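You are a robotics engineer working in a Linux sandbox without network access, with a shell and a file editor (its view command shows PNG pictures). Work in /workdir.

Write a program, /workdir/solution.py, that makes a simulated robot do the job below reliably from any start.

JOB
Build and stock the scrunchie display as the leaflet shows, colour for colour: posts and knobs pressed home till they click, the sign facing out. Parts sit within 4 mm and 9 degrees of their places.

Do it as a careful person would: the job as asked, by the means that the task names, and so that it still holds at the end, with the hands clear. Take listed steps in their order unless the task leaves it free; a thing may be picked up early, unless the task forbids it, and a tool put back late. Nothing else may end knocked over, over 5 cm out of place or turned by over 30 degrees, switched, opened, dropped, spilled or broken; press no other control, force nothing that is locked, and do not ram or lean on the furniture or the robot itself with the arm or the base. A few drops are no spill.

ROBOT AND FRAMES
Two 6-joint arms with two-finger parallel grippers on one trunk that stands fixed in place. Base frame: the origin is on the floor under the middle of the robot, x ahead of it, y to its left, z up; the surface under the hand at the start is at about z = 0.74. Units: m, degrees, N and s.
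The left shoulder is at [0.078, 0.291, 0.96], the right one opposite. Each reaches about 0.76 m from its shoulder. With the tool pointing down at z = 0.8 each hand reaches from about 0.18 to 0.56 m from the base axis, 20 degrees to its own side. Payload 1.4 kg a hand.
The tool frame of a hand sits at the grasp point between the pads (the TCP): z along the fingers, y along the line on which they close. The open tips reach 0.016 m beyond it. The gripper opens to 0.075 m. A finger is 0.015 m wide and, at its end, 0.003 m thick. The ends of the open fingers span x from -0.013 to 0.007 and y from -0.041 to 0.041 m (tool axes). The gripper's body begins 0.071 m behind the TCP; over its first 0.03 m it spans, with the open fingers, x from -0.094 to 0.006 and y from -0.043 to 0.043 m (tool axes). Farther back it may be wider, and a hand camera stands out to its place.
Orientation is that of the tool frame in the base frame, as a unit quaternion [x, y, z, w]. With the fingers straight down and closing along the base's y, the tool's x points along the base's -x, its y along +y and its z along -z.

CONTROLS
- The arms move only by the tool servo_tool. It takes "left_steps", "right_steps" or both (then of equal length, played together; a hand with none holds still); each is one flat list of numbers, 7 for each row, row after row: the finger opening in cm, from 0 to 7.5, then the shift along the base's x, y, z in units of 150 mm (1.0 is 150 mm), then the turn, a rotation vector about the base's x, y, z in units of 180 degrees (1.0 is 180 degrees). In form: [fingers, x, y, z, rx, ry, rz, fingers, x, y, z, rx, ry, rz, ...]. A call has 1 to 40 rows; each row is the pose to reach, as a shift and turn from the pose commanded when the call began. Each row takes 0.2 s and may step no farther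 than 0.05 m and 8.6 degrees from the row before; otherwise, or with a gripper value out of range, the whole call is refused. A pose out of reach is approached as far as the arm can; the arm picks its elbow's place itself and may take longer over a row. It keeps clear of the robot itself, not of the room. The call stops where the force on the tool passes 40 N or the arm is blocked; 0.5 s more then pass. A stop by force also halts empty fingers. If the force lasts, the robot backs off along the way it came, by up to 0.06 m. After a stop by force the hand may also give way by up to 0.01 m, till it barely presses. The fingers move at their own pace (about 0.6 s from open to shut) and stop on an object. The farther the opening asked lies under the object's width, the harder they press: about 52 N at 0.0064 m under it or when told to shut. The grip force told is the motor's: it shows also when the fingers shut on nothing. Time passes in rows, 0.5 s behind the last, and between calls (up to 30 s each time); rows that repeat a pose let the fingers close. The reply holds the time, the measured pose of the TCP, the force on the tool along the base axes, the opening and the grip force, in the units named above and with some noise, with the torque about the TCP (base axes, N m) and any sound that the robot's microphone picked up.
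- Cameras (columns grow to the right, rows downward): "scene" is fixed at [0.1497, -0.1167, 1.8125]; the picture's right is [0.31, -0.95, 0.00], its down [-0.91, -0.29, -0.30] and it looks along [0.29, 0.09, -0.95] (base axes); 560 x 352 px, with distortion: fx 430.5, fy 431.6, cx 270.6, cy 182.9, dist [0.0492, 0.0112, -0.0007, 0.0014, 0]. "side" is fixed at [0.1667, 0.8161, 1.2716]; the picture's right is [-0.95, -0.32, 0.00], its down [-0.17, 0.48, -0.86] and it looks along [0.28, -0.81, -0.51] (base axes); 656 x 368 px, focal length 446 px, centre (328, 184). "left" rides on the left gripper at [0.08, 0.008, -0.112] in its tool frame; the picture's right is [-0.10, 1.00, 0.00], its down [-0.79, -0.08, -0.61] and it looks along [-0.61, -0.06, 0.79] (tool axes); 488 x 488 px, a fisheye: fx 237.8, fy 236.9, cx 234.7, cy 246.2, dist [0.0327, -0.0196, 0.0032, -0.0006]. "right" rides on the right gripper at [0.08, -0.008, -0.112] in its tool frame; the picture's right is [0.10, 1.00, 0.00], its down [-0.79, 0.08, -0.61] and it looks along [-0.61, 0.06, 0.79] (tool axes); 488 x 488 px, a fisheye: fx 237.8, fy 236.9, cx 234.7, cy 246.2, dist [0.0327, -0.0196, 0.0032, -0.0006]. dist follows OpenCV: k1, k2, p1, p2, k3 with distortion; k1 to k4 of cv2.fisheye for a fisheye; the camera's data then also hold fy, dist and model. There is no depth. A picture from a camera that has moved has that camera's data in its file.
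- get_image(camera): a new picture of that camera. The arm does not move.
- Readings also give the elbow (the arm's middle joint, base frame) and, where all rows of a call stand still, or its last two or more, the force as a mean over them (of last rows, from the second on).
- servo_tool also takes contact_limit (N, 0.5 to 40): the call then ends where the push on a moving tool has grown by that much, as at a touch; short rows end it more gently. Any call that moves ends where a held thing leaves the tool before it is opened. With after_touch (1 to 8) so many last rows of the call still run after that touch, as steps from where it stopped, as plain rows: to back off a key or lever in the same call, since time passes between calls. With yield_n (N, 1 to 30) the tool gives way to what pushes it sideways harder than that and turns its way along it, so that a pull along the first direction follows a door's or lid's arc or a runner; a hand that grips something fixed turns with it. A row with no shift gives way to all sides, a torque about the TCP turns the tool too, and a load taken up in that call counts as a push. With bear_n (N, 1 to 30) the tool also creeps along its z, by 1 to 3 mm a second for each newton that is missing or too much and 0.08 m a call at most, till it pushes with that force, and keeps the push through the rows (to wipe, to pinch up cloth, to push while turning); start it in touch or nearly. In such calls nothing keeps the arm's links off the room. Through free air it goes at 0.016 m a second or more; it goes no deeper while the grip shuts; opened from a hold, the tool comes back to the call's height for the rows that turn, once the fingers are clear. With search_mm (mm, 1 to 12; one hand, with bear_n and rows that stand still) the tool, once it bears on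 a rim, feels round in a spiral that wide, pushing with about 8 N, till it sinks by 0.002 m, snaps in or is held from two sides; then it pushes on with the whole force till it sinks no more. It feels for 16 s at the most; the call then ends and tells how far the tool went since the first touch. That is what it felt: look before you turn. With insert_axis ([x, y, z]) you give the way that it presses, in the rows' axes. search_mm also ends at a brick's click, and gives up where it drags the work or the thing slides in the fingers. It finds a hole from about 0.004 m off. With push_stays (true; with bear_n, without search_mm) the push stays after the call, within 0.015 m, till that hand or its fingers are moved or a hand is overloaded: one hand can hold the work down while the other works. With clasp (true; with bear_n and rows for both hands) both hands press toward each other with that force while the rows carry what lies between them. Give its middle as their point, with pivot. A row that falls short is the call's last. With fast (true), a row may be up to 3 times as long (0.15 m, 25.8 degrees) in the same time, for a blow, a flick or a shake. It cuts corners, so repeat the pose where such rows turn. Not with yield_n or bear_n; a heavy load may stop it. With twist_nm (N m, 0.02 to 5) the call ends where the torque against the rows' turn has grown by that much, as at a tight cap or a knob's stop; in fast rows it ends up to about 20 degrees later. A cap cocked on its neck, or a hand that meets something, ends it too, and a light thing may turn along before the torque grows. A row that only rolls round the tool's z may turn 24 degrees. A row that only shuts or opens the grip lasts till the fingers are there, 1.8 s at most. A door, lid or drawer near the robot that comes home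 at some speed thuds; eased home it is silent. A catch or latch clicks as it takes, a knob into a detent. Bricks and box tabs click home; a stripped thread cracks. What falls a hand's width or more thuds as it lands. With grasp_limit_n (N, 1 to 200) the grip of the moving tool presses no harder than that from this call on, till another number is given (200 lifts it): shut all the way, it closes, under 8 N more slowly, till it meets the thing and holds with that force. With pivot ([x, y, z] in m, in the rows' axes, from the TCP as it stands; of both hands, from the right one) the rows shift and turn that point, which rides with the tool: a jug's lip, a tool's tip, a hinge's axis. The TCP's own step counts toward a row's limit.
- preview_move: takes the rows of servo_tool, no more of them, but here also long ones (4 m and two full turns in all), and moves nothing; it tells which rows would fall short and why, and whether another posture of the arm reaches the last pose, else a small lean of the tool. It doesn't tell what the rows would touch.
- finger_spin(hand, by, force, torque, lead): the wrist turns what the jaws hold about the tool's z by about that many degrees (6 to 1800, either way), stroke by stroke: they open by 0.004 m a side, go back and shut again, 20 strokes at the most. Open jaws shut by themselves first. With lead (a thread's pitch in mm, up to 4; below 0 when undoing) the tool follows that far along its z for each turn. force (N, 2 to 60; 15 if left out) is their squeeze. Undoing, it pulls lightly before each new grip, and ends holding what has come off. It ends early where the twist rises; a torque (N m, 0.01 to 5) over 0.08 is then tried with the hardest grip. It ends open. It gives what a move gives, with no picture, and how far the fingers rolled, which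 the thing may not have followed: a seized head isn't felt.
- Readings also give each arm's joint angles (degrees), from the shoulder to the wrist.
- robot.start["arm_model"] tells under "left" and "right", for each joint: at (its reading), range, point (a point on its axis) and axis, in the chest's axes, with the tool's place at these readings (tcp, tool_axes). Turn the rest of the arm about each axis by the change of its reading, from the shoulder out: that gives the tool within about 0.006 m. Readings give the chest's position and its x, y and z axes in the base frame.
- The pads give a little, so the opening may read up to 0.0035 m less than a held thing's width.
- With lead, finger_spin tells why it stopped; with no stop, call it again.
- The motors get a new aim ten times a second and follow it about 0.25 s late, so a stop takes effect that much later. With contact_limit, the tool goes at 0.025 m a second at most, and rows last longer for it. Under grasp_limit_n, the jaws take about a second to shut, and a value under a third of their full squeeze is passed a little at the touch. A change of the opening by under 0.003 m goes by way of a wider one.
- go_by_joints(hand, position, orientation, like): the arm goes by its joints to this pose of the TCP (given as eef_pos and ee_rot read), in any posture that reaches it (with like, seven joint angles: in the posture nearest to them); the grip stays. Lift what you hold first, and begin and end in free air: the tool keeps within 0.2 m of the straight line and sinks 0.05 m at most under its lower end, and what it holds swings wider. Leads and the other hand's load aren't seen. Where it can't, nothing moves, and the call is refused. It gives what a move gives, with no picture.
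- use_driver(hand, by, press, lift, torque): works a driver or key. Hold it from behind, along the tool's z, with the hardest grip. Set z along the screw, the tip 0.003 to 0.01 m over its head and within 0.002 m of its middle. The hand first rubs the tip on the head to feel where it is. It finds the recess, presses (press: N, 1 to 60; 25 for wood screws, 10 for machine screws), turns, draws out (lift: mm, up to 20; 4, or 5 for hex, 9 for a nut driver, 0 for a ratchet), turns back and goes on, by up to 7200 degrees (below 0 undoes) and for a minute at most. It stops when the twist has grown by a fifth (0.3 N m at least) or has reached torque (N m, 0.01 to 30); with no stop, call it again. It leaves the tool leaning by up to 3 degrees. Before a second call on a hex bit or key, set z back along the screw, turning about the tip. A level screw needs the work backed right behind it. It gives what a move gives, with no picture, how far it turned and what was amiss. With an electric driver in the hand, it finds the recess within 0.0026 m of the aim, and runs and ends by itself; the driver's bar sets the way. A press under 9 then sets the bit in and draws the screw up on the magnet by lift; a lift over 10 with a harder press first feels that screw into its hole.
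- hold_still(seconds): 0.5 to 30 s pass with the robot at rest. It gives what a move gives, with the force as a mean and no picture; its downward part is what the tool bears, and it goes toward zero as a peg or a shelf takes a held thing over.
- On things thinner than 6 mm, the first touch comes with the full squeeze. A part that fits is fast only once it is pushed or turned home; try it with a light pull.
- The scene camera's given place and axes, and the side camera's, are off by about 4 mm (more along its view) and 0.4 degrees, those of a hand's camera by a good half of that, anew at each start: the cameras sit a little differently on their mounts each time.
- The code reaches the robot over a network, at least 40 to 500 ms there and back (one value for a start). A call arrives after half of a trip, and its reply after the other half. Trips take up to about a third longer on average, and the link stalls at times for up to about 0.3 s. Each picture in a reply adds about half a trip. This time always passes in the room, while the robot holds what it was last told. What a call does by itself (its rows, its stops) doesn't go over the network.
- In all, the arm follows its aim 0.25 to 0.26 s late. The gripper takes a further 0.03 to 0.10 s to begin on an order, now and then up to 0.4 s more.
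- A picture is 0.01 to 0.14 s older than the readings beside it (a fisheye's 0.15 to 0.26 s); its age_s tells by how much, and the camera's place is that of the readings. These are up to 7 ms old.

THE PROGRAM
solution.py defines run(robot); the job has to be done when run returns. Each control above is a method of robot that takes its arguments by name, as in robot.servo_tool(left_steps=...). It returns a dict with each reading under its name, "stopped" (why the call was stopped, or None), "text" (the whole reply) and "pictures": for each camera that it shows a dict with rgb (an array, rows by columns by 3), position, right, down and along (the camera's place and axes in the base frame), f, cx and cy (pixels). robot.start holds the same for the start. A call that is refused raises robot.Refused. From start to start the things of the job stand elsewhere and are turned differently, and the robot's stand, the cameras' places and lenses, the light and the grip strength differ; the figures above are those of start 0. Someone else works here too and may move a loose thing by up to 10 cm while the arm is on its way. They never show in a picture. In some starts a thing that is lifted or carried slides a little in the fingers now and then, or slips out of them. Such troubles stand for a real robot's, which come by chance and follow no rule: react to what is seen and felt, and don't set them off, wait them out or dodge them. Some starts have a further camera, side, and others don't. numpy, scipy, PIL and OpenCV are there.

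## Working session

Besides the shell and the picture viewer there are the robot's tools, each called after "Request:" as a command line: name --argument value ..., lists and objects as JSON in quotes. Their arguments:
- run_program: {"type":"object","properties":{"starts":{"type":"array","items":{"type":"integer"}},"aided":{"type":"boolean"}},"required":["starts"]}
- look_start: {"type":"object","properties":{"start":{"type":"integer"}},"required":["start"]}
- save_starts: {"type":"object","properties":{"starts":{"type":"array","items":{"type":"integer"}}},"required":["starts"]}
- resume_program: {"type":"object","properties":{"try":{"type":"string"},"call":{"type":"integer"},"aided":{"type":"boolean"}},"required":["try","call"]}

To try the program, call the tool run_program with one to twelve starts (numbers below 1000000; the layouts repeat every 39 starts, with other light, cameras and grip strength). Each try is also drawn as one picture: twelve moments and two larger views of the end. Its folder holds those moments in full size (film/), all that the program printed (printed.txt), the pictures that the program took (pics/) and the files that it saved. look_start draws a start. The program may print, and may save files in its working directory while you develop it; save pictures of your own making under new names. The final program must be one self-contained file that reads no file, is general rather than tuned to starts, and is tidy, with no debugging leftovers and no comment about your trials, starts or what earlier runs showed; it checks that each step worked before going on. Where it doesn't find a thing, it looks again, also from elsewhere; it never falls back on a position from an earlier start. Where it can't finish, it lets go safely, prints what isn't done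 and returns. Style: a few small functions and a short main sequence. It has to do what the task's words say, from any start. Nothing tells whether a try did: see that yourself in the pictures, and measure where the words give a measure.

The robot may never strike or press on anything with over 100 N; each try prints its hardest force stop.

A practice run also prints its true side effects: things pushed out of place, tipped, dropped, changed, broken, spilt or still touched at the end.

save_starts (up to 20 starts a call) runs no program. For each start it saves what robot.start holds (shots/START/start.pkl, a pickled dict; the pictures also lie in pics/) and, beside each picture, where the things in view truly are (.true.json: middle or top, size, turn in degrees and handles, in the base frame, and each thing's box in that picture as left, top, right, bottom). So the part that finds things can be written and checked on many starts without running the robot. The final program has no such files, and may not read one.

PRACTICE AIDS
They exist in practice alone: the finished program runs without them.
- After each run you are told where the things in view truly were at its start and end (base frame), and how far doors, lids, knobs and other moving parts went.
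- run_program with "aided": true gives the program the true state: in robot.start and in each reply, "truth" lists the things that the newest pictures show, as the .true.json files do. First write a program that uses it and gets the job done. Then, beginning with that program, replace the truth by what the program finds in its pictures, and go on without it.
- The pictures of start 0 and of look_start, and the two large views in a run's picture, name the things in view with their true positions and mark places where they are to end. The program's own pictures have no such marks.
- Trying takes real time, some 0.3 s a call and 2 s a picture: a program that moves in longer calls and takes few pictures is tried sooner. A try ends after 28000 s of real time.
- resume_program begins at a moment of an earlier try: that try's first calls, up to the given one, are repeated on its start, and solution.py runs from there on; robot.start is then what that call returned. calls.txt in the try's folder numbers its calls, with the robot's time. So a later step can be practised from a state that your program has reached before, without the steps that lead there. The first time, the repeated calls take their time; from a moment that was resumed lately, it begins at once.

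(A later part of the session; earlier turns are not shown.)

Request:
resume_program --try "019_start5" --call 53 --aided true

```text
start 5: the program ran to its end; ended at 557 s after 132 calls; force stops 0; side effects: stand sign is still touched; picture: runs/020_start5/film.png
truly, at the start (base frame, m): display plinth middle [0.372, 0.03, 0.766], turned -90.0 degrees; pink sample scrunchie middle [0.501, 0.351, 0.762], turned 0.0 degrees; green sample scrunchie middle [0.391, -0.174, 0.762], turned 36.0 degrees; green sample scrunchie middle [0.382, 0.408, 0.756], turned 175.0 degrees; cream sample scrunchie middle [0.313, -0.356, 0.754], turned 127.0 degrees; pink sample scrunchie middle [0.285, 0.418, 0.75], turned 139.0 degrees; gold sample scrunchie middle [0.226, -0.056, 0.762], turned -43.0 degrees; gold sample scrunchie middle [0.416, 0.285, 0.762], turned 28.0 degrees; green sample scrunchie middle [0.528, -0.302, 0.762], turned 172.0 degrees; cream sample scrunchie middle [0.539, 0.211, 0.762], turned 86.0 degrees; name sign middle [0.517, -0.095, 0.778], turned -90.0 degrees; short post middle [0.517, 0.07, 0.79], turned -90.0 degrees; post knob middle [0.231, 0.089, 0.764], turned 167.0 degrees; tall post middle [0.517, 0.01, 0.81], turned -90.0 degrees; post knob middle [0.304, -0.139, 0.764], turned -84.0 degrees; medium post middle [0.517, 0.13, 0.8], turned -90.0 degrees
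truly, at the end (base frame, m): display plinth middle [0.372, 0.03, 0.766], turned -90.0 degrees; pink sample scrunchie middle [0.501, 0.351, 0.762], turned 0.0 degrees; green sample scrunchie middle [0.391, -0.174, 0.762], turned 36.0 degrees; green sample scrunchie middle [0.382, 0.409, 0.756], turned 176.0 degrees; cream sample scrunchie middle [0.313, -0.356, 0.754], turned 127.0 degrees; pink sample scrunchie middle [0.285, 0.418, 0.75], turned 139.0 degrees; gold sample scrunchie middle [0.226, -0.056, 0.762], turned -43.0 degrees; gold sample scrunchie middle [0.416, 0.285, 0.762], turned 28.0 degrees; green sample scrunchie middle [0.528, -0.302, 0.762], turned 172.0 degrees; cream sample scrunchie middle [0.539, 0.211, 0.762], turned 86.0 degrees; name sign middle [0.332, 0.015, 0.824], turned -90.0 degrees; short post middle [0.517, 0.07, 0.79], turned -90.0 degrees; post knob middle [0.231, 0.089, 0.764], turned 167.0 degrees; tall post middle [0.517, 0.01, 0.81], turned -90.0 degrees; post knob middle [0.304, -0.139, 0.764], turned -84.0 degrees; medium post middle [0.517, 0.13, 0.8], turned -90.0 degrees
search [0, 0, 14] [-6, -1, -9] end [-9, 0, -9] [-1, -1, 3] 2
lean [-4, 0, 17] [-5, 6, 1] [5, 6, -3] end [7, 6, -7] [9, 6, 11] 1
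circle [-1, 2, 14] [7, -2, -5] end [3, 0, -12] [7, 0, 7] 6
search [-3, 2, 14] [-8, 2, -14] end [-7, 4, -12] [2, 1, 11] 4
lean [-7, -1, 17] [-8, 5, -6] [-6, 5, -10] end [-6, 5, -12] [0, 5, 11] 1
circle [-3, 2, 14] [4, -1, -7] end [5, -3, -8] [11, -3, 11] 1
search [-2, 0, 14] [-3, 1, -13] end [-1, 0, -12] [1, 1, 8] 10
lean [-8, -3, 19] [-9, 4, -5] [-5, 3, -8] end [-6, 4, -9] [0, 4, 11] 0
circle [-1, -1, 13] [7, -3, -6] end [6, -4, -10] [12, -3, 11] 1
search [3, 0, 13] [3, 1, -14] end [5, -1, -12] [8, 1, 10] 8
lean [-3, -3, 16] [-5, 4, -6] [-3, 4, -9] end [-4, 5, -12] [3, 5, 11] 1
circle [3, 0, 14] [10, -3, -6] end [10, -3, -12] [17, -3, 11] 0
search [1, -3, 13] [-1, 0, -14] end [-2, -1, -12] [2, 0, 11] 3
lean [-4, -5, 17] [-5, 1, -5] [-1, 0, -12] end [1, 0, -12] [7, 0, 12] 2
circle [0, -2, 13] [8, -4, -5] end [9, -5, -12] [15, -4, 11] 1
search [2, 1, 13] [0, 3, -14] end [1, 1, -12] [7, 1, 11] 1
lean [-4, -1, 17] [-6, 4, -5] [0, 3, -12] end [3, 2, -13] [8, 2, 12] 1
circle [0, 0, 14] [7, -3, -7] end [5, -3, -12] [13, -2, 12] 1
calls 185 real 1035
```

```bash
cd /workdir; ls; ls src dev runs; wc -l src/*.py; cat solution.py
```

```text
bak
dev
pics
runs
shots
solution.py
src
start0
tmp
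dev:
__pycache__
basic.py
bench.py
build.py
crop.py
crop2.py
dbg.py
ed.py
edge0.py
full.py
geo.py
harness.py
kin.py
leaf.py
lib.py
ov.py
signonly.py
t1.py
t10.py
t11.py
t12.py
t13.py
t14.py
t2.py
t20.py
t21.py
t22.py
t23.py
t24.py
t25.py
t26.py
t27.py
t28.py
t29.py
t3.py
t30.py
t31.py
t32.py
t4.py
t40.py
t41.py
t42.py
t43.py
t44.py
t45.py
t46.py
t47.py
t48.py
t49.py
t5.py
t50.py
t51.py
t52.py
t53.py
t54.py
t6.py
t7.py
t8.py
t9.py
tr.sh

runs:
003_start28
004_start28
005_start7
006_start28
007_start22
008_start22
009_start39
009_start40
009_start41
009_start42
010_start40
010_start42
011_start22
011_start6
012_start6
013_start22
013_start6
014_start22
014_start28
015_start28
015_start7
016_start24
016_start35
016_start36
017_start1
017_start3
017_start4
017_start5
018_start1
018_start3
018_start4
018_start5
019_start3
019_start5
020_start5

src:
a_geom.py
b_vision.py
c_world.py
d1_plan.py
d2_find.py
e1_move.py
e2_watch.py
f_job.py
  167 src/a_geom.py
  181 src/b_vision.py
  262 src/c_world.py
  172 src/d1_plan.py
  145 src/d2_find.py
  130 src/e1_move.py
  184 src/e2_watch.py
  273 src/f_job.py
 1514 total
import sys; sys.path.insert(0,'/workdir/dev')
import bench
bench.RUN,bench.CALL,bench.STRAT='019_start5',53,['search','lean','circle']
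run=bench.run
```

```bash
cd /workdir; cat src/a_geom.py src/b_vision.py
```

```text
import re
from collections import namedtuple
from itertools import permutations, product

import cv2
import numpy as np
from scipy.ndimage import gaussian_filter1d
from scipy.spatial.transform import Rotation

HANDS, WIDEST = {"left": 1, "right": -1}, 0.075
X, Y, Z = np.eye(3)

# Measures of the parts (m). Every thing has its own frame, with z up when it stands as it should.
TABLE_Z, MAT_Z, PLINTH_Z = 0.740, 0.752, 0.780
MAT_HALF = np.array([0.29, 0.361, 0.006])
PLINTH_HALF = np.array([0.125, 0.055, 0.014])
HOLE_X = {"short": -0.08, "tall": 0.0, "medium": 0.08}
HOLE_Y, HOLE_R = 0.016, 0.006
SLOT_Y, SLOT_HALF = -0.0373, np.array([0.046, 0.003, 0.0])
RACK_HALF = np.array([0.085, 0.018, 0.01])
SIGN_HALF = np.array([0.045, 0.0025, 0.0225])
HOLDER_HALF, SIGN_SUNK = np.array([0.027, 0.012, 0.008]), 0.0105
POST_LENGTH = {"short": 0.072, "medium": 0.0915, "tall": 0.111}
POST_R, TENON_R, TENON, PEG_R, PEG = 0.008, 0.0057, 0.018, 0.004, 0.009
RING_R, RING_TUBE, RING_HALF = 0.0262, 0.009, 0.0097
KNOB_R, KNOB_HALF = 0.0135, 0.012
HALF_SIZES = {"mat": MAT_HALF, "plinth": PLINTH_HALF, "rack": RACK_HALF, "sign": SIGN_HALF, "holder": HOLDER_HALF,
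              "ring": np.array([RING_R, RING_R, RING_HALF]), "knob": np.array([KNOB_R, KNOB_R, KNOB_HALF])}
PARTS = ("post", "ring", "knob", "sign")


# ---------------------------------------------------------------- poses and cameras

def unit(v):
    return v / (np.linalg.norm(v, axis=-1, keepdims=True) + 1e-12)


def turn(axis, degrees):
    """Rotation matrices; axis and angle may be stacks."""
    angle = np.radians(np.asarray(degrees, float))[..., None, None]
    k = np.cross(np.eye(3), axis[..., None, :])
    return np.eye(3) + np.sin(angle) * k + (1 - np.cos(angle)) * (k @ k)


def pose(position=(0, 0, 0), rotation=np.eye(3)):
    """4 x 4 poses; position and rotation may be stacks."""
    position = np.asarray(position, float)
    out = np.zeros(np.broadcast_shapes(position.shape[:-1], rotation.shape[:-2]) + (4, 4))
    out[..., :3, :3], out[..., :3, 3], out[..., 3, 3] = rotation, position, 1
    return out


def place(frame, points):
    return np.asarray(points, float) @ np.swapaxes(frame[..., :3, :3], -1, -2) + (
        frame[..., None, :3, 3] if frame.ndim > 2 else frame[:3, 3])


def inverse(frame):
    return np.linalg.inv(frame)


def nudged(frame, twist):
    """The pose shifted by twist[:3] and turned about its own origin by twist[3:], in the outer axes."""
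    spin = turn(unit(twist[..., 3:]), np.degrees(np.linalg.norm(twist[..., 3:], axis=-1)))
    return pose(frame[..., :3, 3] + twist[..., :3], spin @ frame[..., :3, :3])


def twist_between(a, b):
    return np.r_[b[:3, 3] - a[:3, 3], Rotation.from_matrix(b[:3, :3] @ a[:3, :3].T).as_rotvec()]


def shifted(frame, shift):
    return pose(shift) @ frame


def apart(a, b):
    return np.linalg.norm(a[:3, 3] - b[:3, 3])


def camera_pose(picture):
    axes = np.array([picture["right"], picture["down"], picture["along"]], float).T
    return pose(picture["position"], Rotation.from_matrix(axes).as_matrix())


def project(picture, camera, points):
    """Pixels of points, for a picture taken from the pose camera."""
    x, y, z = np.moveaxis((points - camera[:3, 3]) @ camera[:3, :3], -1, 0)
    k = picture.get("dist", np.zeros(5))
    if picture.get("model") == "fisheye":
        r = np.hypot(x, y) + 1e-12
        angle = np.minimum(np.arctan2(r, z), 1.7)
        scale = angle * np.polyval([k[3], k[2], k[1], k[0], 1], angle ** 2) / r
        u, v = x * scale, y * scale
    else:
        x, y = x / np.maximum(z, 1e-3), y / np.maximum(z, 1e-3)
        r2 = np.minimum(x * x + y * y, 1.5)
        scale = np.polyval([k[4], k[1], k[0], 1], r2)
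        u = x * scale + 2 * k[2] * x * y + k[3] * (r2 + 2 * x * x)
        v = y * scale + 2 * k[3] * x * y + k[2] * (r2 + 2 * y * y)
    return np.stack([picture["f"] * u + picture["cx"], picture.get("fy", picture["f"]) * v + picture["cy"]], -1)


def sample(image, pixels, outside=0):
    pixels = np.clip(pixels, -9, 9999).astype(np.float32)
    return cv2.remap(image, pixels[..., 0], pixels[..., 1], cv2.INTER_LINEAR, borderValue=outside)


def cover(mask, pixels):
    cv2.fillConvexPoly(mask, cv2.convexHull(pixels.round().astype(np.int32)), 1)


# ---------------------------------------------------------------- the arms' kinematics

UPPER_ARM, FOREARM, ELBOW_BEND = 0.264, 0.2523, 13.76
WRIST_LINK, TCP_FROM_WRIST = 0.074, np.array([0.044, 0.0, 0.1663])
HAND_CENTRE = np.array([-0.035, 0.0, -0.1])
JOINT_LOW = np.array([-148, -88, ELBOW_BEND, -88, 2, -118])
JOINT_HIGH = np.array([173, 118, 175, 88, 178, 118])
FRICTION = np.array([0.13, 0.42, 0.38, 0.38, 0.24, 0.22])
STAND_CENTRE, STAND_HALF = np.array([0.044, 0, 0.827]), np.array([0.12, 0.435, 0.03])


def arm_base(side):
    return np.array([0.06, 0.3 * side, 0.96])


def forward(side, joints):
    """Tool poses for joint angles (degrees), with a point on each joint's axis and that axis."""
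    chain = [(0 * X, -side * Z, 0), (0.02 * X, Y, 0), (UPPER_ARM * Z, Y, ELBOW_BEND), (FOREARM * Z, Y, -ELBOW_BEND),
             (WRIST_LINK * Z, -side * X, 90), (0 * X, -side * Z, 0)]
    frame, points, axes = pose(arm_base(side)), [], []
    for k, (link, axis, zero) in enumerate(chain):
        frame = frame @ pose(link, turn(axis, joints[..., k] - zero))
        points.append(frame[..., :3, 3])
        axes.append(frame[..., :3, :3] @ axis)
    return frame @ pose(TCP_FROM_WRIST), np.stack(points, -2), np.stack(axes, -2)


def joints_for(side, tool):
    """Joint angles for tool poses, and the degrees to spare at the tightest joint (negative: out of reach)."""
    rotation = tool[..., :3, :3]
    wrist = tool[..., :3, 3] - rotation @ TCP_FROM_WRIST - arm_base(side)
    heading = np.degrees(np.arctan2(wrist[..., 1], wrist[..., 0]))
    local = turn(Z, -heading) @ rotation
    pitch = np.arctan2(local[..., 0, 2], local[..., 2, 2]) % (2 * np.pi)
    lean = np.degrees(np.arcsin(np.clip(-local[..., 1, 2], -1, 1)))
    roll = np.degrees(np.arctan2(local[..., 1, 0], local[..., 1, 1]))
    out = np.hypot(wrist[..., 0], wrist[..., 1]) - 0.02 - WRIST_LINK * np.sin(pitch)
    up = wrist[..., 2] - WRIST_LINK * np.cos(pitch)
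    cosine = (out ** 2 + up ** 2 - UPPER_ARM ** 2 - FOREARM ** 2) / (2 * UPPER_ARM * FOREARM)
    bend = np.arccos(np.clip(cosine, -1, 1))
    shoulder = np.degrees(np.arctan2(out, up) - np.arctan2(FOREARM * np.sin(bend), UPPER_ARM + FOREARM * np.cos(bend)))
    elbow = np.degrees(bend) + ELBOW_BEND
    joints = np.stack([-side * heading, shoulder, elbow, np.degrees(pitch) - shoulder - elbow,
                       90 - side * lean, -side * roll], -1)
    return joints, spare_of(joints) - 50 * np.maximum(cosine - 1, 0)


def spare_of(joints):
    """Degrees left to the nearest limit; a nearly straight elbow counts as one."""
    spare = np.minimum(joints - JOINT_LOW, JOINT_HIGH - joints)
    return np.minimum(spare.min(-1), (joints[..., 2] - ELBOW_BEND) / 2 - 5)


def tool_rotation(yaw, tilt):
    """Fingers down, leaning forward by tilt, with the camera behind them when looking along yaw."""
    return turn(Z, yaw) @ turn(Y, 180 - np.asarray(tilt, float))


# ---------------------------------------------------------------- outlines of the things

# How the logarithm of R, G and B changes from the inside of an edge to its outside.
ANY, BRIGHTER, WARMER = np.zeros(3), np.ones(3) / 3, np.array([3.0, -1.8, -1.2])
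FINGER_FRONT = np.array([[0.0076, 0.0018, 0.0121], [0.0076, 0.0064, -0.0141], [0.0076, 0.0204, -0.0477]])
FINGER_BACK = np.array([[-0.0179, 0, 0], [-0.038, 0, -0.032]])
FINGER_ROOT = np.array([[0.007, 0.027, -0.062], [0.007, -0.002, -0.062], [-0.005, 0, 0.016]])


def edge(points, along, outward, cue, slack=0.0):
    """Rows of: point, direction along the edge, outward direction, colour cue, looseness of the model."""
    return np.hstack([np.broadcast_to(part, (len(points), np.size(part) if np.ndim(part) < 2 else 3))
                      for part in (points, along, outward, cue, slack)])


def line(a, b, outward, cue, step, slack=0.0):
    count = max(1, round(np.linalg.norm(b - a) / step))
    return edge(a + (np.arange(count)[:, None] + 0.5) / count * (b - a), unit(b - a), outward, cue, slack)


def spokes(count):
    return turn(Z, np.arange(count) * 360 / count) @ X


def rectangle(centre, half, step, cue_for):
    """The four sides of a level rectangle; cue_for(a point of a side, its outward direction) gives the cue."""
    sides = [(centre + out * half, np.cross(Z, out) * half, out) for out in (X, -X, Y, -Y)]
    return [line(mid - arm, mid + arm, out, cue_for(mid, out), step) for mid, arm, out in sides]


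def mat_outline(eye):
    rows = np.vstack(rectangle(0 * Z, MAT_HALF, 0.008, lambda mid, out: WARMER))
    rows[:, 2] = np.where(np.sum((eye - rows[:, :3]) * rows[:, 6:9], 1) > 0, -1, 1) * MAT_HALF[2]
    return [rows[(rows[:, 6] < 0.5) | (abs(rows[:, 1]) > 0.27)]]


def block_outline(half, eye):
    """The top of a wooden block: warmer than the mat behind it, brighter than its own sides."""
    return rectangle(half * Z, half, 0.005, lambda mid, out: -BRIGHTER if (eye - mid) @ out > 0 else -WARMER)


def plinth_outline(eye, open_holes, open_slot):
    top, ring = PLINTH_HALF * Z, spokes(12)
    rows = block_outline(PLINTH_HALF, eye)
    rows += [edge(top + [HOLE_X[name], HOLE_Y, 0] + HOLE_R * ring, np.cross(Z, ring), ring, BRIGHTER)
             for name in open_holes]
    return rows + rectangle(top + SLOT_Y * Y, SLOT_HALF, 0.004, lambda mid, out: BRIGHTER) * open_slot


def rod_outline(low, high, radius, eye, step):
    across = unit(np.cross(Z, eye))
    return [line(low * Z + out * radius, high * Z + out * radius, out, ANY, step) for out in (across, -across)]


def rim_outline(height, radius, eye, end):
    """The half of a rod's upper (end 1) or lower (end -1) rim that shows against the background."""
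    ring = spokes(16)
    ring = ring[ring @ unit(eye * [1, 1, 0]) * end * np.sign(eye[2] - height) < -0.3]
    return [edge(height * Z + radius * ring, np.cross(Z, ring), ring, ANY, 0.0003)]


def post_outline(length, eye, free_tenon):
    """A post's origin is the middle of the shoulder above its tenon."""
    top = length - TENON
    rows = rod_outline(0.002, top - PEG - 0.002, POST_R, eye, 0.003) + rod_outline(top - 0.004, top, PEG_R, eye, 0.002)
    rows += rim_outline(top - 0.0005, PEG_R, eye, 1) + rim_outline(0, POST_R, eye, -1)
    if free_tenon:
        rows += rod_outline(-TENON + 0.002, -0.006, TENON_R, eye, 0.002) + rim_outline(-TENON + 0.001, TENON_R, eye, -1)
    return rows


def ring_outline(eye):
    ring = spokes(48)
    core, along = ring * (RING_R - RING_TUBE), np.cross(Z, ring)
    out = unit(np.cross(along, eye - core))
    out *= np.sign(np.sum(out * ring, 1))[:, None]
    return [edge(core + RING_TUBE * out, along, out, ANY, 0.0011)]


def knob_outline(eye):
    view = unit(eye)
    side = unit(np.cross(view, X + 0.01 * Y))
    out = spokes(40)[:, :2] @ [side, np.cross(view, side)]
    points = KNOB_R * (out + view * KNOB_R / np.linalg.norm(eye))
    return [edge(points, np.cross(view, out), out, ANY, 0.0002)[abs(points[:, 2]) < KNOB_HALF - 0.002]]


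def sign_outline(eye, sunk):
    """The edges between a face that shows and one that does not; sunk is how much of the foot is hidden."""
    rows = []
    for a, b in ((X, Y), (X, Z), (Y, Z)):
        arm = np.cross(a, b) * SIGN_HALF
        for face, other in [(i * a, j * b) for i in (1, -1) for j in (1, -1)]:
            mid = (face + other) * SIGN_HALF
            if ((eye - mid) @ face > 0) != ((eye - mid) @ other > 0):
                rows.append(line(mid - arm, mid + arm, face + other, ANY, 0.003))
    return [part[part[:, 2] >= sunk - SIGN_HALF[2]] for part in rows]


def finger_outline(opening):
    rows = []
    for side in (1, -1):
        tip, knee, hip = (FINGER_FRONT + Y * opening / 2) * [1, side, 1]
        back = (FINGER_BACK + Y * opening / 2) * [1, side, 1]
        rows += [line(tip, knee, side * Y, BRIGHTER, 0.003), line(knee, hip, side * Y, BRIGHTER, 0.003),
                 line(*back, -side * Y, BRIGHTER, 0.005), line(tip - side * 0.0015 * Y, tip, X + Z, BRIGHTER, 0.0005)]
    return rows


# ---------------------------------------------------------------- matching outlines with a picture

def find_edges(picture, hidden, pixels, normals, cues, reach):
    """Colour steps along the normal of each pixel: their distances from it, and how well each fits the cue (0 to 1)."""
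    steps = np.arange(-reach - 3, reach + 4)
    rays = pixels[:, None] + steps[:, None] * normals[:, None]
    across, rgb = normals[:, None, ::-1] * [1, -1], picture["rgb"].astype(np.float32)
    colour = sum(sample(rgb, rays + k * across) for k in (-1, 0, 1)) / 3
    size = np.linalg.norm(gaussian_filter1d(colour, 0.8, axis=1, order=1), axis=2)
    slope = gaussian_filter1d(np.log(colour + 12), 1.0, axis=1, order=1)
    grey = slope.mean(2)
    fit = np.where(cues.any(1)[:, None], np.einsum("nsc,nc->ns", slope, cues),
                   np.hypot(0.6 * grey, 2.5 * np.linalg.norm(slope - grey[..., None], axis=2)))
    before, here, after = size[:, :-2], size[:, 1:-1], size[:, 2:]
    distance = steps[1:-1] + 0.5 * (before - after) / np.minimum(before - 2 * here + after, -1e-6)
    clear = cv2.dilate(sample(hidden, rays, 1), np.ones((1, 5)))[:, 1:-1] == 0
    peak = (here > before) & (here >= after) & clear
    return np.where(peak, distance, 0), np.clip((fit[:, 1:-1] - 0.02) / 0.08, 0, 1) * peak, clear[:, reach + 2]


def settle(jacobian, covariance, distance, strength, floor, step, narrowing):
    """Pairs edge points with colour steps, from the prior's range down to the pixel.
    Returns the evidence (vector and information matrix) and how well each point is matched."""
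    leeway = narrowing * np.sqrt(np.sum(jacobian @ covariance * jacobian, 1))
    for share in (1.2, 0.9, 0.7, 0.5, 0.35, 0.25, 0.17, 0.12, 0.08, 0.04, 0, 0):
        sigma = np.hypot(share * leeway, floor)
        near = strength * np.exp(-0.5 * ((distance - (jacobian @ step)[:, None]) / sigma[:, None]) ** 2)
        total = near.sum(1)
        support = total / (total + 0.15)
        target, weight = np.sum(near * distance, 1) / (total + 1e-9), support / (2.5 * sigma ** 2)
        evidence, information = jacobian.T @ (weight * target), jacobian.T @ (jacobian * weight[:, None])
        step = np.linalg.solve(np.eye(len(step)) + covariance @ information, covariance @ evidence)
    return evidence, information, support


class Belief:
    """One Gaussian over named blocks of unknowns."""

    def __init__(self):
        self.index, self.mean, self.covariance = {}, np.zeros(0), np.zeros((0, 0))

    def __getitem__(self, name):
        return self.mean[self.index[name]]

    def restart(self, name, sd):
        if name not in self.index:
            self.index[name] = len(self.mean) + np.arange(len(sd))
            self.mean, self.covariance = np.pad(self.mean, (0, len(sd))), np.pad(self.covariance, (0, len(sd)))
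        rows = self.index[name]
        self.mean[rows] = self.covariance[rows] = self.covariance[:, rows] = 0
        self.loosen(name, sd)

    def loosen(self, name, sd):
        """sd: a deviation for each unknown, or a matrix whose rows are independent ways to be off."""
        ways = np.diag(sd) if np.ndim(sd) == 1 else sd
        self.covariance[np.ix_(self.index[name], self.index[name])] += ways.T @ ways

    def forget(self, name):
        keep = np.setdiff1d(np.arange(len(self.mean)), self.index.pop(name))
        self.mean, self.covariance = self.mean[keep], self.covariance[np.ix_(keep, keep)]
        self.index = {key: np.searchsorted(keep, rows) for key, rows in self.index.items()}

    def gain(self, rows, information):
        prior = self.covariance[np.ix_(rows, rows)]
        return self.covariance[:, rows] @ np.linalg.inv(np.eye(len(rows)) + information @ prior)


def spread(shift, lift=0.0, spin=0.0, tip=0.0):
    """Deviations of a pose: level shift and lift (m), spin about z and tip (degrees)."""
    return np.r_[shift, shift, lift, np.radians([tip, tip, spin])]
```

```bash
cd /workdir; cat src/c_world.py src/d1_plan.py
```

```text
# ---------------------------------------------------------------- what the robot knows

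class Thing:
    """A part or fixture. Its pose is counted from its parent: the arm or the thing that holds it, else the base."""

    def __init__(self, kind, label, half):
        self.kind, self.label, self.half = kind, label, half
        self.frame, self.parent = None, None
        self.sure = self.support = self.in_view = 0.0

    @property
    def held(self):
        return isinstance(self.parent, Arm)

    @property
    def fitted(self):
        return isinstance(self.parent, Thing) and self.parent.kind == "plinth"

    def solid(self, frame):
        """The thing as a box or a cylinder: its pose, half sizes and whether it is round."""
        if self.kind == "post":
            half = POST_LENGTH[self.label] / 2
            return frame @ pose((half - TENON) * Z), np.array([POST_R, POST_R, half]), True
        return frame, self.half, self.kind in ("ring", "knob")

    def corners(self, frame):
        frame, half, is_round = self.solid(frame)
        level = spokes(12) if is_round else np.array([X + Y, X - Y, Y - X, -X - Y])
        return place(frame, np.vstack([level + Z, level - Z]) * half)


class Arm:
    """An arm's readings, and where its tool and camera truly are, by the errors estimated so far."""

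    def __init__(self, name, belief, start):
        self.name, self.side, self.belief = name, HANDS[name], belief
        self.joints, self.play, self.grip = None, np.zeros(6), WIDEST
        self.read(start)
        self.command, self.mount = self.read_tool, inverse(self.read_tool) @ camera_pose(start["pictures"][name])
        errors = {"zero": np.radians([1.2, 1.2, 1.5, 3, 2.5, 3]), "sag": np.radians([0, 1.5, 1.5, 4, 4, 4]),
                  "backlash": np.radians([0.15] * 6), "base": spread(0.012, 0.008, 0, 0.9), "wobble": np.zeros(6),
                  "tool": spread(0.0015, 0.002, 0.3, 0.3), "mount": spread(0.003, 0.003, 0.25, 0.25)}
        for key, sd in errors.items():
            belief.restart((name, key), sd)

    def read(self, reply):
        self.opening = reply[self.name + "_width"]
        self.read_tool = pose(reply[self.name + "_eef_pos"], Rotation.from_quat(reply[self.name + "_ee_rot"]).as_matrix())
        joints = joints_for(self.side, self.read_tool)[0]
        self.play, self.joints = self.play if self.joints is None else self.play_at(joints), joints

    def play_at(self, joints):
        """On which side of its backlash each joint will rest (-1 to 1) at these readings."""
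        change = joints - self.joints
        return np.clip(self.play + np.sign(change) * np.maximum(abs(change) - 0.1, 0) / 0.2, -1, 1)

    def error(self, key):
        return self.belief[self.name, key]

    def joint_terms(self, joints):
        """The factors by which each kind of error turns the joints away from their readings."""
        tool, points, axes = forward(self.side, joints)
        weight = -np.cross(axes, place(tool, [HAND_CENTRE]) - points)[..., 2]
        return {"zero": 1, "sag": weight, "backlash": self.play_at(joints)}

    def offsets(self, joints):
        return np.degrees(sum(self.error(key) * factor for key, factor in self.joint_terms(joints).items()))

    def frames(self):
        """What stands before and after the ideal arm: its displaced mounting, and its displaced fingers."""
        base = pose(arm_base(self.side))
        return nudged(base, self.error("base")) @ inverse(base), nudged(pose(), self.error("tool"))

    def tools_at(self, joints):
        before, after = self.frames()
        return nudged(before @ forward(self.side, joints + self.offsets(joints))[0] @ after, self.error("wobble"))

    def joints_for(self, tools):
        """The readings at which the tool truly has these poses, and the degrees that the joints have to spare."""
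        before, after = self.frames()
        true, spare = joints_for(self.side, inverse(before) @ nudged(tools, -self.error("wobble")) @ inverse(after))
        joints = true - self.offsets(true - self.offsets(true))
        return joints, np.minimum(spare + 1, spare_of(joints))

    def tool(self):
        return self.tools_at(self.joints)

    def camera(self):
        return self.tool() @ nudged(self.mount, self.error("mount"))

    def tool_terms(self):
        """How each block of unknowns shifts and turns the tool."""
        tool, points, axes = forward(self.side, self.joints + self.offsets(self.joints))
        jacobian = np.hstack([np.cross(axes, tool[:3, 3] - points), axes]).T
        terms = {key: jacobian * factor for key, factor in self.joint_terms(self.joints).items()}
        terms.update(base=np.eye(6), tool=np.kron(np.eye(2), tool[:3, :3]), wobble=np.eye(6))
        terms["base"][:3, 3:] = np.cross(np.eye(3), tool[:3, 3] - arm_base(self.side)).T
        return {(self.name, key): block for key, block in terms.items()}


class World:
    """The poses of the things and the errors of the arms and cameras, estimated together from the pictures."""

    def __init__(self, robot):
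        self.robot, self.things, self.belief, self.clicked = robot, [], Belief(), False
        self.arms = {name: Arm(name, self.belief, robot.start) for name in HANDS}
        self.belief.restart("scene", spread(0.005, 0.007, 0.5, 0.5))

    def call(self, control, **arguments):
        reply = getattr(self.robot, control)(**arguments)
        for sound in re.findall("snap|pop", str(reply.get("heard"))):
            self.clicked = sound == "snap"
        if "left_eef_pos" in reply:
            for arm in self.arms.values():
                arm.read(reply)
        return reply

    def add(self, kind, frame, sd, label=None, parent=None, half=None):
        thing = Thing(kind, label, HALF_SIZES.get(kind, half))
        self.things.append(thing)
        self.belief.restart((thing, "swell"), [1.0])
        self.put(thing, frame, sd, parent)
        return thing

    def put(self, thing, frame, sd, parent=None):
        thing.frame, thing.parent = frame, parent
        self.belief.restart(thing, np.zeros(6))
        self.belief.loosen(thing, sd)

    def remove(self, thing):
        self.things.remove(thing)
        self.belief.forget(thing)
        self.belief.forget((thing, "swell"))

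    def own_pose(self, thing):
        return nudged(thing.frame, self.belief[thing])

    def where(self, thing):
        """The pose in the base frame of a thing, or of an arm's tool."""
        if isinstance(thing, Thing):
            return self.where(thing.parent) @ self.own_pose(thing)
        return thing.tool() if thing else pose()

    def load(self, arm):
        return next((thing for thing in self.things if thing.parent is arm), None)

    def all(self, kind, label=None):
        return [thing for thing in self.things if thing.kind == kind and label in (None, thing.label)]

    def one(self, kind, label=None):
        return self.all(kind, label)[0]

    def outline(self, thing, eye):
        if thing.kind == "plinth":
            filled = [post.label for post in self.all("post") if post.fitted]
            return plinth_outline(eye, [name for name in HOLE_X if name not in filled],
                                  not any(sign.fitted for sign in self.all("sign")))
        if thing.kind == "post":
            return post_outline(POST_LENGTH[thing.label], eye, thing.held)
        if thing.kind == "sign":
            return sign_outline(eye, 0 if thing.held else 0.012)
        if thing.kind == "rack":
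            return block_outline(RACK_HALF, eye)
        return {"mat": mat_outline, "ring": ring_outline, "knob": knob_outline}[thing.kind](eye)

    def camera(self, name, picture):
        """Where the camera truly stood for this picture, which must be from the present moment."""
        return self.arms[name].camera() if name in HANDS else nudged(camera_pose(picture), self.belief[name])

    def hidden(self, name, picture, with_fingers=True):
        """The pixels outside the lens's circle or behind the robot."""
        mask = np.zeros(picture["rgb"].shape[:2], np.float32)
        if name in HANDS:
            rows, columns = np.indices(mask.shape)
            mask[np.hypot(columns - picture["cx"], rows - picture["cy"]) > 1.09 * picture["f"]] = 1
            arm = self.arms[name]
            camera, half = inverse(arm.tool()) @ arm.camera(), arm.opening / 2
            finger = np.vstack([FINGER_FRONT, FINGER_BACK, FINGER_ROOT]) + half * Y
            shapes = [np.array([[x, y, z] for x, z in ((0.007, -0.062), (-0.01, -0.16), (-0.05, -0.07))
                                for y in (-half - 0.025, half + 0.025)])]
            for shape in shapes + [finger, finger * [1, -1, 1]] * with_fingers:
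                cover(mask, project(picture, camera, shape))
        else:
            ball = 0.06 * np.vstack([spokes(8), Z, -Z])
            for arm in self.arms.values():
                links = np.vstack([forward(arm.side, arm.joints)[1][:5], place(arm.tool(), [-0.1 * Z - 0.03 * X, -0.03 * Z]),
                                   arm.camera()[:3, 3]])
                for link in zip(links, links[1:]):
                    cover(mask, project(picture, camera_pose(picture), np.vstack([end + ball for end in link])))
        return cv2.dilate(mask, np.ones((3, 3)))

    def masks(self, name, picture, things):
        """For each of these things, the pixels in which the robot or another thing may stand before it."""
        camera, robot = self.camera(name, picture), self.hidden(name, picture)
        corners = {thing: thing.corners(self.where(thing)) for thing in self.things}
        depths = {thing: np.linalg.norm(points - camera[:3, 3], axis=1) for thing, points in corners.items()}
        shapes = {thing: project(picture, camera, points) for thing, points in corners.items()
                  if thing.kind in PARTS and np.min((points - camera[:3, 3]) @ camera[:3, 2]) > 0}
        masks = [robot.copy() if thing else self.hidden(name, picture, False) for thing in things]
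        for thing, mask in zip(things, masks):
            for other, shape in shapes.items():
                if other is not thing and (depths[other].mean() < depths[thing].max() if thing else other.held):
                    cover(mask, shape)
        return masks

    def edge_terms(self, name, picture, thing):
        """For a thing's edge points (thing None: the fingers): pixels, normals, colour cues, looseness and,
        for each block of unknowns, how it moves the points along their normals."""
        camera, arm = self.camera(name, picture), self.arms.get(name)
        frame = self.where(thing or arm)
        rows = np.vstack(self.outline(thing, place(inverse(frame), camera[:3, 3])) if thing
                         else finger_outline(arm.opening))
        points = place(frame, rows[:, :3])
        pixels = project(picture, camera, points)
        slopes = np.stack([project(picture, camera, points + 1e-5 * axis) - pixels for axis in (X, Y, Z)], 1) / 1e-5
        along, outward = (np.einsum("ni,nij->nj", rows[:, k:k + 3] @ frame[:3, :3].T, slopes) for k in (3, 6))
        normals = unit(along[:, ::-1] * [1, -1])
        normals *= np.sign(np.sum(normals * outward, 1))[:, None]
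        pull = np.einsum("nij,nj->ni", slopes, normals)

        def about(origin, axes=pose()):
            return np.hstack([pull, np.cross(points - origin[:3, 3], pull)]) @ np.kron(np.eye(2), axes[:3, :3])

        terms = {(name, "mount"): -about(camera, arm.tool())} if arm else {name: -about(camera)}
        if thing:
            terms[thing, "swell"] = np.hypot(0.3, 0.0002 * np.linalg.norm(pull, axis=1))[:, None]
            terms[thing] = about(frame, self.where(thing.parent))
            if isinstance(thing.parent, Thing):
                terms[thing.parent] = about(self.where(thing.parent))
            if arm and not thing.held:
                terms.update({key: -about(arm.tool()) @ block for key, block in arm.tool_terms().items()})
        return pixels, normals, rows[:, 9:12], np.hypot(0.7, rows[:, 12] * np.linalg.norm(pull, axis=1)), terms

    def match(self, name, picture, things):
        """Updates all the estimates from one picture of these things (None among them: the fingers)."""
        for thing in filter(None, things):
            self.belief.restart((thing, "swell"), [1.0])
        belief, start = self.belief, self.belief.mean.copy()
        for narrowing in (1.0, 0.06):
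            found = []
            for thing, mask in zip(things, self.masks(name, picture, things)):
                pixels, normals, cues, floor, terms = self.edge_terms(name, picture, thing)
                jacobian = np.zeros((len(pixels), len(belief.mean)))
                for key, block in terms.items():
                    jacobian[:, belief.index[key]] = block
                distance, strength, clear = find_edges(picture, mask, pixels, normals, cues, 30)
                done = jacobian @ (belief.mean - start) - (terms[thing, "swell"] @ belief[thing, "swell"] if thing else 0)
                found.append((jacobian, distance + done[:, None], strength, floor, clear))
            jacobian, distance, strength, floor, clear = map(np.concatenate, zip(*found))
            columns = np.flatnonzero(jacobian.any(0))
            evidence, information, support = settle(jacobian[:, columns], belief.covariance[np.ix_(columns, columns)],
                                                    distance, strength, floor, (belief.mean - start)[columns], narrowing)
            gain = belief.gain(columns, information)
            belief.mean = start + gain @ evidence
        belief.covariance = belief.covariance - gain @ information @ belief.covariance[columns]
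        belief.covariance = (belief.covariance + belief.covariance.T) / 2
        cuts = np.cumsum([len(part[0]) for part in found])[:-1]
        for thing, share, shows in zip(things, np.split(support, cuts), np.split(clear, cuts)):
            if thing:
                thing.support, thing.in_view = share[shows].sum() / max(shows.sum(), 1), shows.mean()


# ---------------------------------------------------------------- room to move

def finger_balls():
    """Balls (x, y, z, radius) that fill one finger; y counts from its pad."""
    level, far, thick = np.array([[-0.062, -0.09, 0.027], [-0.048, -0.07, 0.02], [-0.03, -0.046, 0.013],
                                  [-0.014, -0.03, 0.0064], [0, -0.018, 0.004], [0.016, -0.005, 0.003]]).T
    balls = [(-0.003, 0.0015, 0.0145, 0.0015)]
    for z in (0.0108, 0.005, -0.001, -0.008, -0.017, -0.028, -0.042, -0.06):
        r, back = np.interp(z, level, thick) / 2, np.interp(z, level, far)
        count = 1 + int(np.ceil((0.007 - back - 2 * r) / max(1.6 * r, 0.009)))
        balls += [(x, r, z, r) for x in np.linspace(0.007 - r, back + r, count)]
    return np.array(balls)


FINGER_BALLS = finger_balls()
BODY_BALLS = np.array([(x, y, -0.083, 0.013) for x in np.linspace(-0.083, -0.005, 6) for y in np.linspace(-0.032, 0.032, 5)]
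                      + [(-0.044, 0, -0.125, 0.05), (-0.044, 0, -0.166, 0.05), (-0.09, 0, -0.166, 0.045),
                         (0.02, 0, -0.125, 0.02), (0.05, 0, -0.128, 0.02), (0.088, 0, -0.123, 0.024)])
LINE_OF_SIGHT = np.linspace([0.08, 0, -0.112], [0.04, 0, 0.04], 12)
LEAFLET_HALF = np.array([0.03, 0.215, 0.16])
LEAFLET_ON_MAT = pose([0.085, 0, 0.006], turn(Y, 30)) @ pose(LEAFLET_HALF * [1, 0, 1])
RACK_ON_MAT = pose([0.025, 0.039, 0.016], turn(Z, -90))
RACK_SEATS, SIGN_BY_RACK = (-0.06, 0, 0.06), pose([0.165, 0, 0.016])


def solids(world):
    """All that is in the way, each with the gap that the hand must keep from it."""
    mat = world.where(world.one("mat"))
    found = [(pose([0, 0, TABLE_Z - 0.1]), [2, 2, 0.1], False, 0), (mat @ LEAFLET_ON_MAT, LEAFLET_HALF, False, 0.012)]
    return found + [(*thing.solid(world.where(thing)),
                     0 if thing.kind in ("mat", "plinth") or thing.fitted and thing.kind == "ring" else 0.003)
                    for thing in world.things if not thing.held]


def distance_to(points, frame, half, is_round):
    local = abs(place(inverse(frame), points))
    if is_round:
        local[..., 0], local[..., 1] = np.hypot(local[..., 0], local[..., 1]), 0
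    return np.linalg.norm(np.maximum(local - half, 0), axis=-1)


def load_balls(world, thing):
    """Balls that stand for a held thing, in the tool's frame."""
    frame, half, is_round = thing.solid(world.own_pose(thing))
    r = half.min()
    grid = np.stack(np.meshgrid(*[np.linspace(r - h, h - r, int(np.ceil((h - r) / 0.006)) + 1) for h in half]), -1)
    grid = grid[np.hypot(grid[..., 0], grid[..., 1]) <= (half[0] - r + 1e-4 if is_round else 1)]
    return np.c_[place(frame, grid), np.full(len(grid), r)]


def gaps(world, arm, joints, opening, load=None):
    """For a stack of joint angles: by how much the arm keeps more than the needed gap from each solid."""
    finger = FINGER_BALLS + [0, opening / 2, 0, 0]
    balls = np.vstack([finger, finger * [1, -1, 1, 1], BODY_BALLS] + ([load_balls(world, load)] if load else []))
    tools, (read, links, _) = arm.tools_at(joints), forward(arm.side, joints)
    forearm = np.stack([links[:, 3] + share * (links[:, 2] - links[:, 3]) for share in (0, 0.2, 0.4, 0.6)], 1)
    points, radii = np.hstack([place(tools, balls[:, :3]), forearm]), np.r_[balls[:, 3], [0.045] * 4]
    room = [(distance_to(points, *shape) - radii).min(1) - gap for *shape, gap in solids(world)]
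    near_stand = np.hstack([place(tools, balls[:, :3]), place(read, balls[:, :3]), place(tools, LINE_OF_SIGHT)])
    radii = np.r_[balls[:, 3], balls[:, 3], [0.004] * len(LINE_OF_SIGHT)]
    return np.stack(room + [(distance_to(near_stand, pose(STAND_CENTRE), STAND_HALF, False) - radii).min(1) - 0.004], 1)


def stroke_cost(world, arm, tools, rise, opening):
    """How awkward it is to come straight down to each of these tool poses from rise above (inf: impossible)."""
    heights = np.linspace(0, rise, 2 + int(rise / 0.03))
    joints, spare = arm.joints_for(pose(heights[:, None, None] * Z) @ tools.reshape(-1, 4, 4))
    spare = spare.min(0)
    cost, able = np.full(len(spare), np.inf), spare > 3
    if able.any():
        room = np.min([gaps(world, arm, level[able], opening) for level in joints], 0)
        cost[able] = np.where(room.min(1) > 0, 3 * np.sum(np.maximum(1 - room / 0.015, 0) ** 2, 1), np.inf)
        cost[able] += 3 * np.maximum(1 - spare[able] / 15, 0) ** 2 + 0.3 * (joints[0, able, 5] / 90) ** 2
    return cost.reshape(tools.shape[:-2])


# ---------------------------------------------------------------- choosing a grasp

PAD = np.array([-0.001, 0, 0.008])
SPINS = pose(rotation=turn(Z, np.arange(0, 360, 10)))
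OPENING = {"ring": 0.073, "knob": 0.048, "post": 0.04, "sign": 0.03}
WIDTH = {"ring": 0.053, "knob": 0.026, "post": 0.0145, "sign": 0.0045}
SQUEEZE = {"ring": 8, "knob": 200, "post": 200, "sign": 10}
HOVER = 0.05


def grasps(thing):
    """Ways to hold a part: poses of the tool in the part's frame, and how awkward each is."""
    if thing.kind == "sign":
        ways = [(pose([x, 0, 0.013], tool_rotation(side, tilt)), abs(x) * 20 + ((tilt - 25) / 50) ** 2)
                for x, side, tilt in product((-0.028, -0.014, 0, 0.014, 0.028), (0, 180), range(-30, 61, 10))]
    elif thing.kind == "post":
        ways = [(pose(height * Z, tool_rotation(0, tilt)) @ pose([0.004, 0, 0.008]), ((tilt - 35) / 30) ** 2 + 30 * height)
                for height, tilt in product((0.03, 0.04, 0.055, 0.07), (5, 20, 35, 45))
                if height < POST_LENGTH[thing.label] - TENON - PEG]
    else:
        tilts, best = ((-15, 0, 15, 30, 42), 15) if thing.kind == "ring" else ((-50, -40, -15, 0, 15, 30, 42, 55, 65), 20)
        ways = [(pose(rotation=tool_rotation(0, tilt)), ((tilt - best) / 30) ** 2) for tilt in tilts]
    return np.array([way @ pose(-PAD) for way, _ in ways]), np.array([cost for _, cost in ways])


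def pick_turns(thing):
    """How the hand may be turned against a grasp when taking a part, and how awkward each turn is.
    The round parts allow any spin; the sign lets itself be tipped in its holder."""
    if thing.kind != "sign":
        return SPINS, np.zeros(len(SPINS))
    angles, top = np.array([0, 5, -5, 10, -10, 15, -15, 20, -20, 25, -25]), pose(SIGN_HALF * Z)
    return top @ pose(rotation=turn(X, angles)) @ inverse(top), (angles / 8) ** 2


def put_options(world, arm, thing, goal, rise, holds):
    """Tool poses (option, hold) from which a part gets to its goal, and their costs.
    A ring on a post may be let go a little above its seat, where the hand has no room to follow it."""
    turns = SPINS[:1] if thing.kind == "sign" else SPINS
    early = (0, 0.01, 0.02) if thing.kind == "ring" and rise > 0.04 else (0,)
    tools = [shifted(goal, height * Z) @ turns[:, None] @ holds for height in early]
    costs = [stroke_cost(world, arm, level, rise - height, WIDTH[thing.kind] + 0.01) + 250 * height
             for level, height in zip(tools, early)]
    return np.vstack(tools), np.vstack(costs)


Move = namedtuple("Move", "cost thing arm turn hold goal")


def best_move(world, thing, start, goal, rise):
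    """The cheapest way to take a part at start and to lower it by rise to its goal."""
    (holds, awkward), (turns, strain), moves = grasps(thing), pick_turns(thing), []
    for arm in world.arms.values():
        picks = start @ turns[:, None] @ holds
        taking = stroke_cost(world, arm, picks, HOVER, OPENING[thing.kind]) + strain[:, None]
        taking += 8 * abs(picks[..., 2, 1]) * (thing.kind != "sign")
        cost = taking.min(0) + awkward + 0.7 * parked(arm)
        able = np.isfinite(cost)
        if able.any():
            cost[able] += put_options(world, arm, thing, goal, rise, holds[able])[1].min(0)
        k = cost.argmin()
        moves.append(Move(cost[k], thing, arm, turns[taking[:, k].argmin()], holds[k], goal))
    return min(moves, key=lambda move: move.cost)


def free_spots(world, thing, near):
    """Poses on the mat where a loose part could be set down, the roomiest and nearest first."""
    mat = world.where(world.one("mat"))
    spots = place(mat, lattice(np.arange(-0.245, 0.04, 0.02), np.arange(-0.31, 0.32, 0.02), [0.006 + thing.half[2]])).reshape(-1, 3)
    room = np.min([distance_to(spots, *shape) for *shape, _ in solids(world)[1:] if shape[1] is not MAT_HALF], 0) - thing.half[0]
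    chosen = []
    for k in np.argsort(np.linalg.norm(spots - near, axis=1) - 4 * np.minimum(room, 0.045)):
        if room[k] > 0.015 and all(np.linalg.norm(spots[k] - other) > 0.07 for other in chosen):
            chosen.append(spots[k])
    return pose(np.reshape(chosen[:8], (-1, 3)))


def plan_move(world, parts, goal, rise):
    """The best move that takes one of these parts to the goal or, failing that, to a stop on the way there."""
    moves = [best_move(world, part, world.where(part), goal, rise) for part in parts]
    if min(move.cost for move in moves) > 16:
        for part in parts:
            for stop in free_spots(world, part, goal[:3, 3] * [0, 1, 1] + 0.35 * X) if part.kind in ("ring", "knob") else []:
                move = best_move(world, part, world.where(part), stop, 0.03)
                if np.isfinite(move.cost):
                    moves.append(move._replace(cost=move.cost + 4 + best_move(world, part, stop, goal, rise).cost))
    return min(moves, key=lambda move: move.cost)


def parking(arm):
    return pose([0.2, 0.5 * arm.side, 0.98], tool_rotation(45 * arm.side, 10))


def parked(arm):
    return apart(arm.tool(), parking(arm)) < 0.06
```

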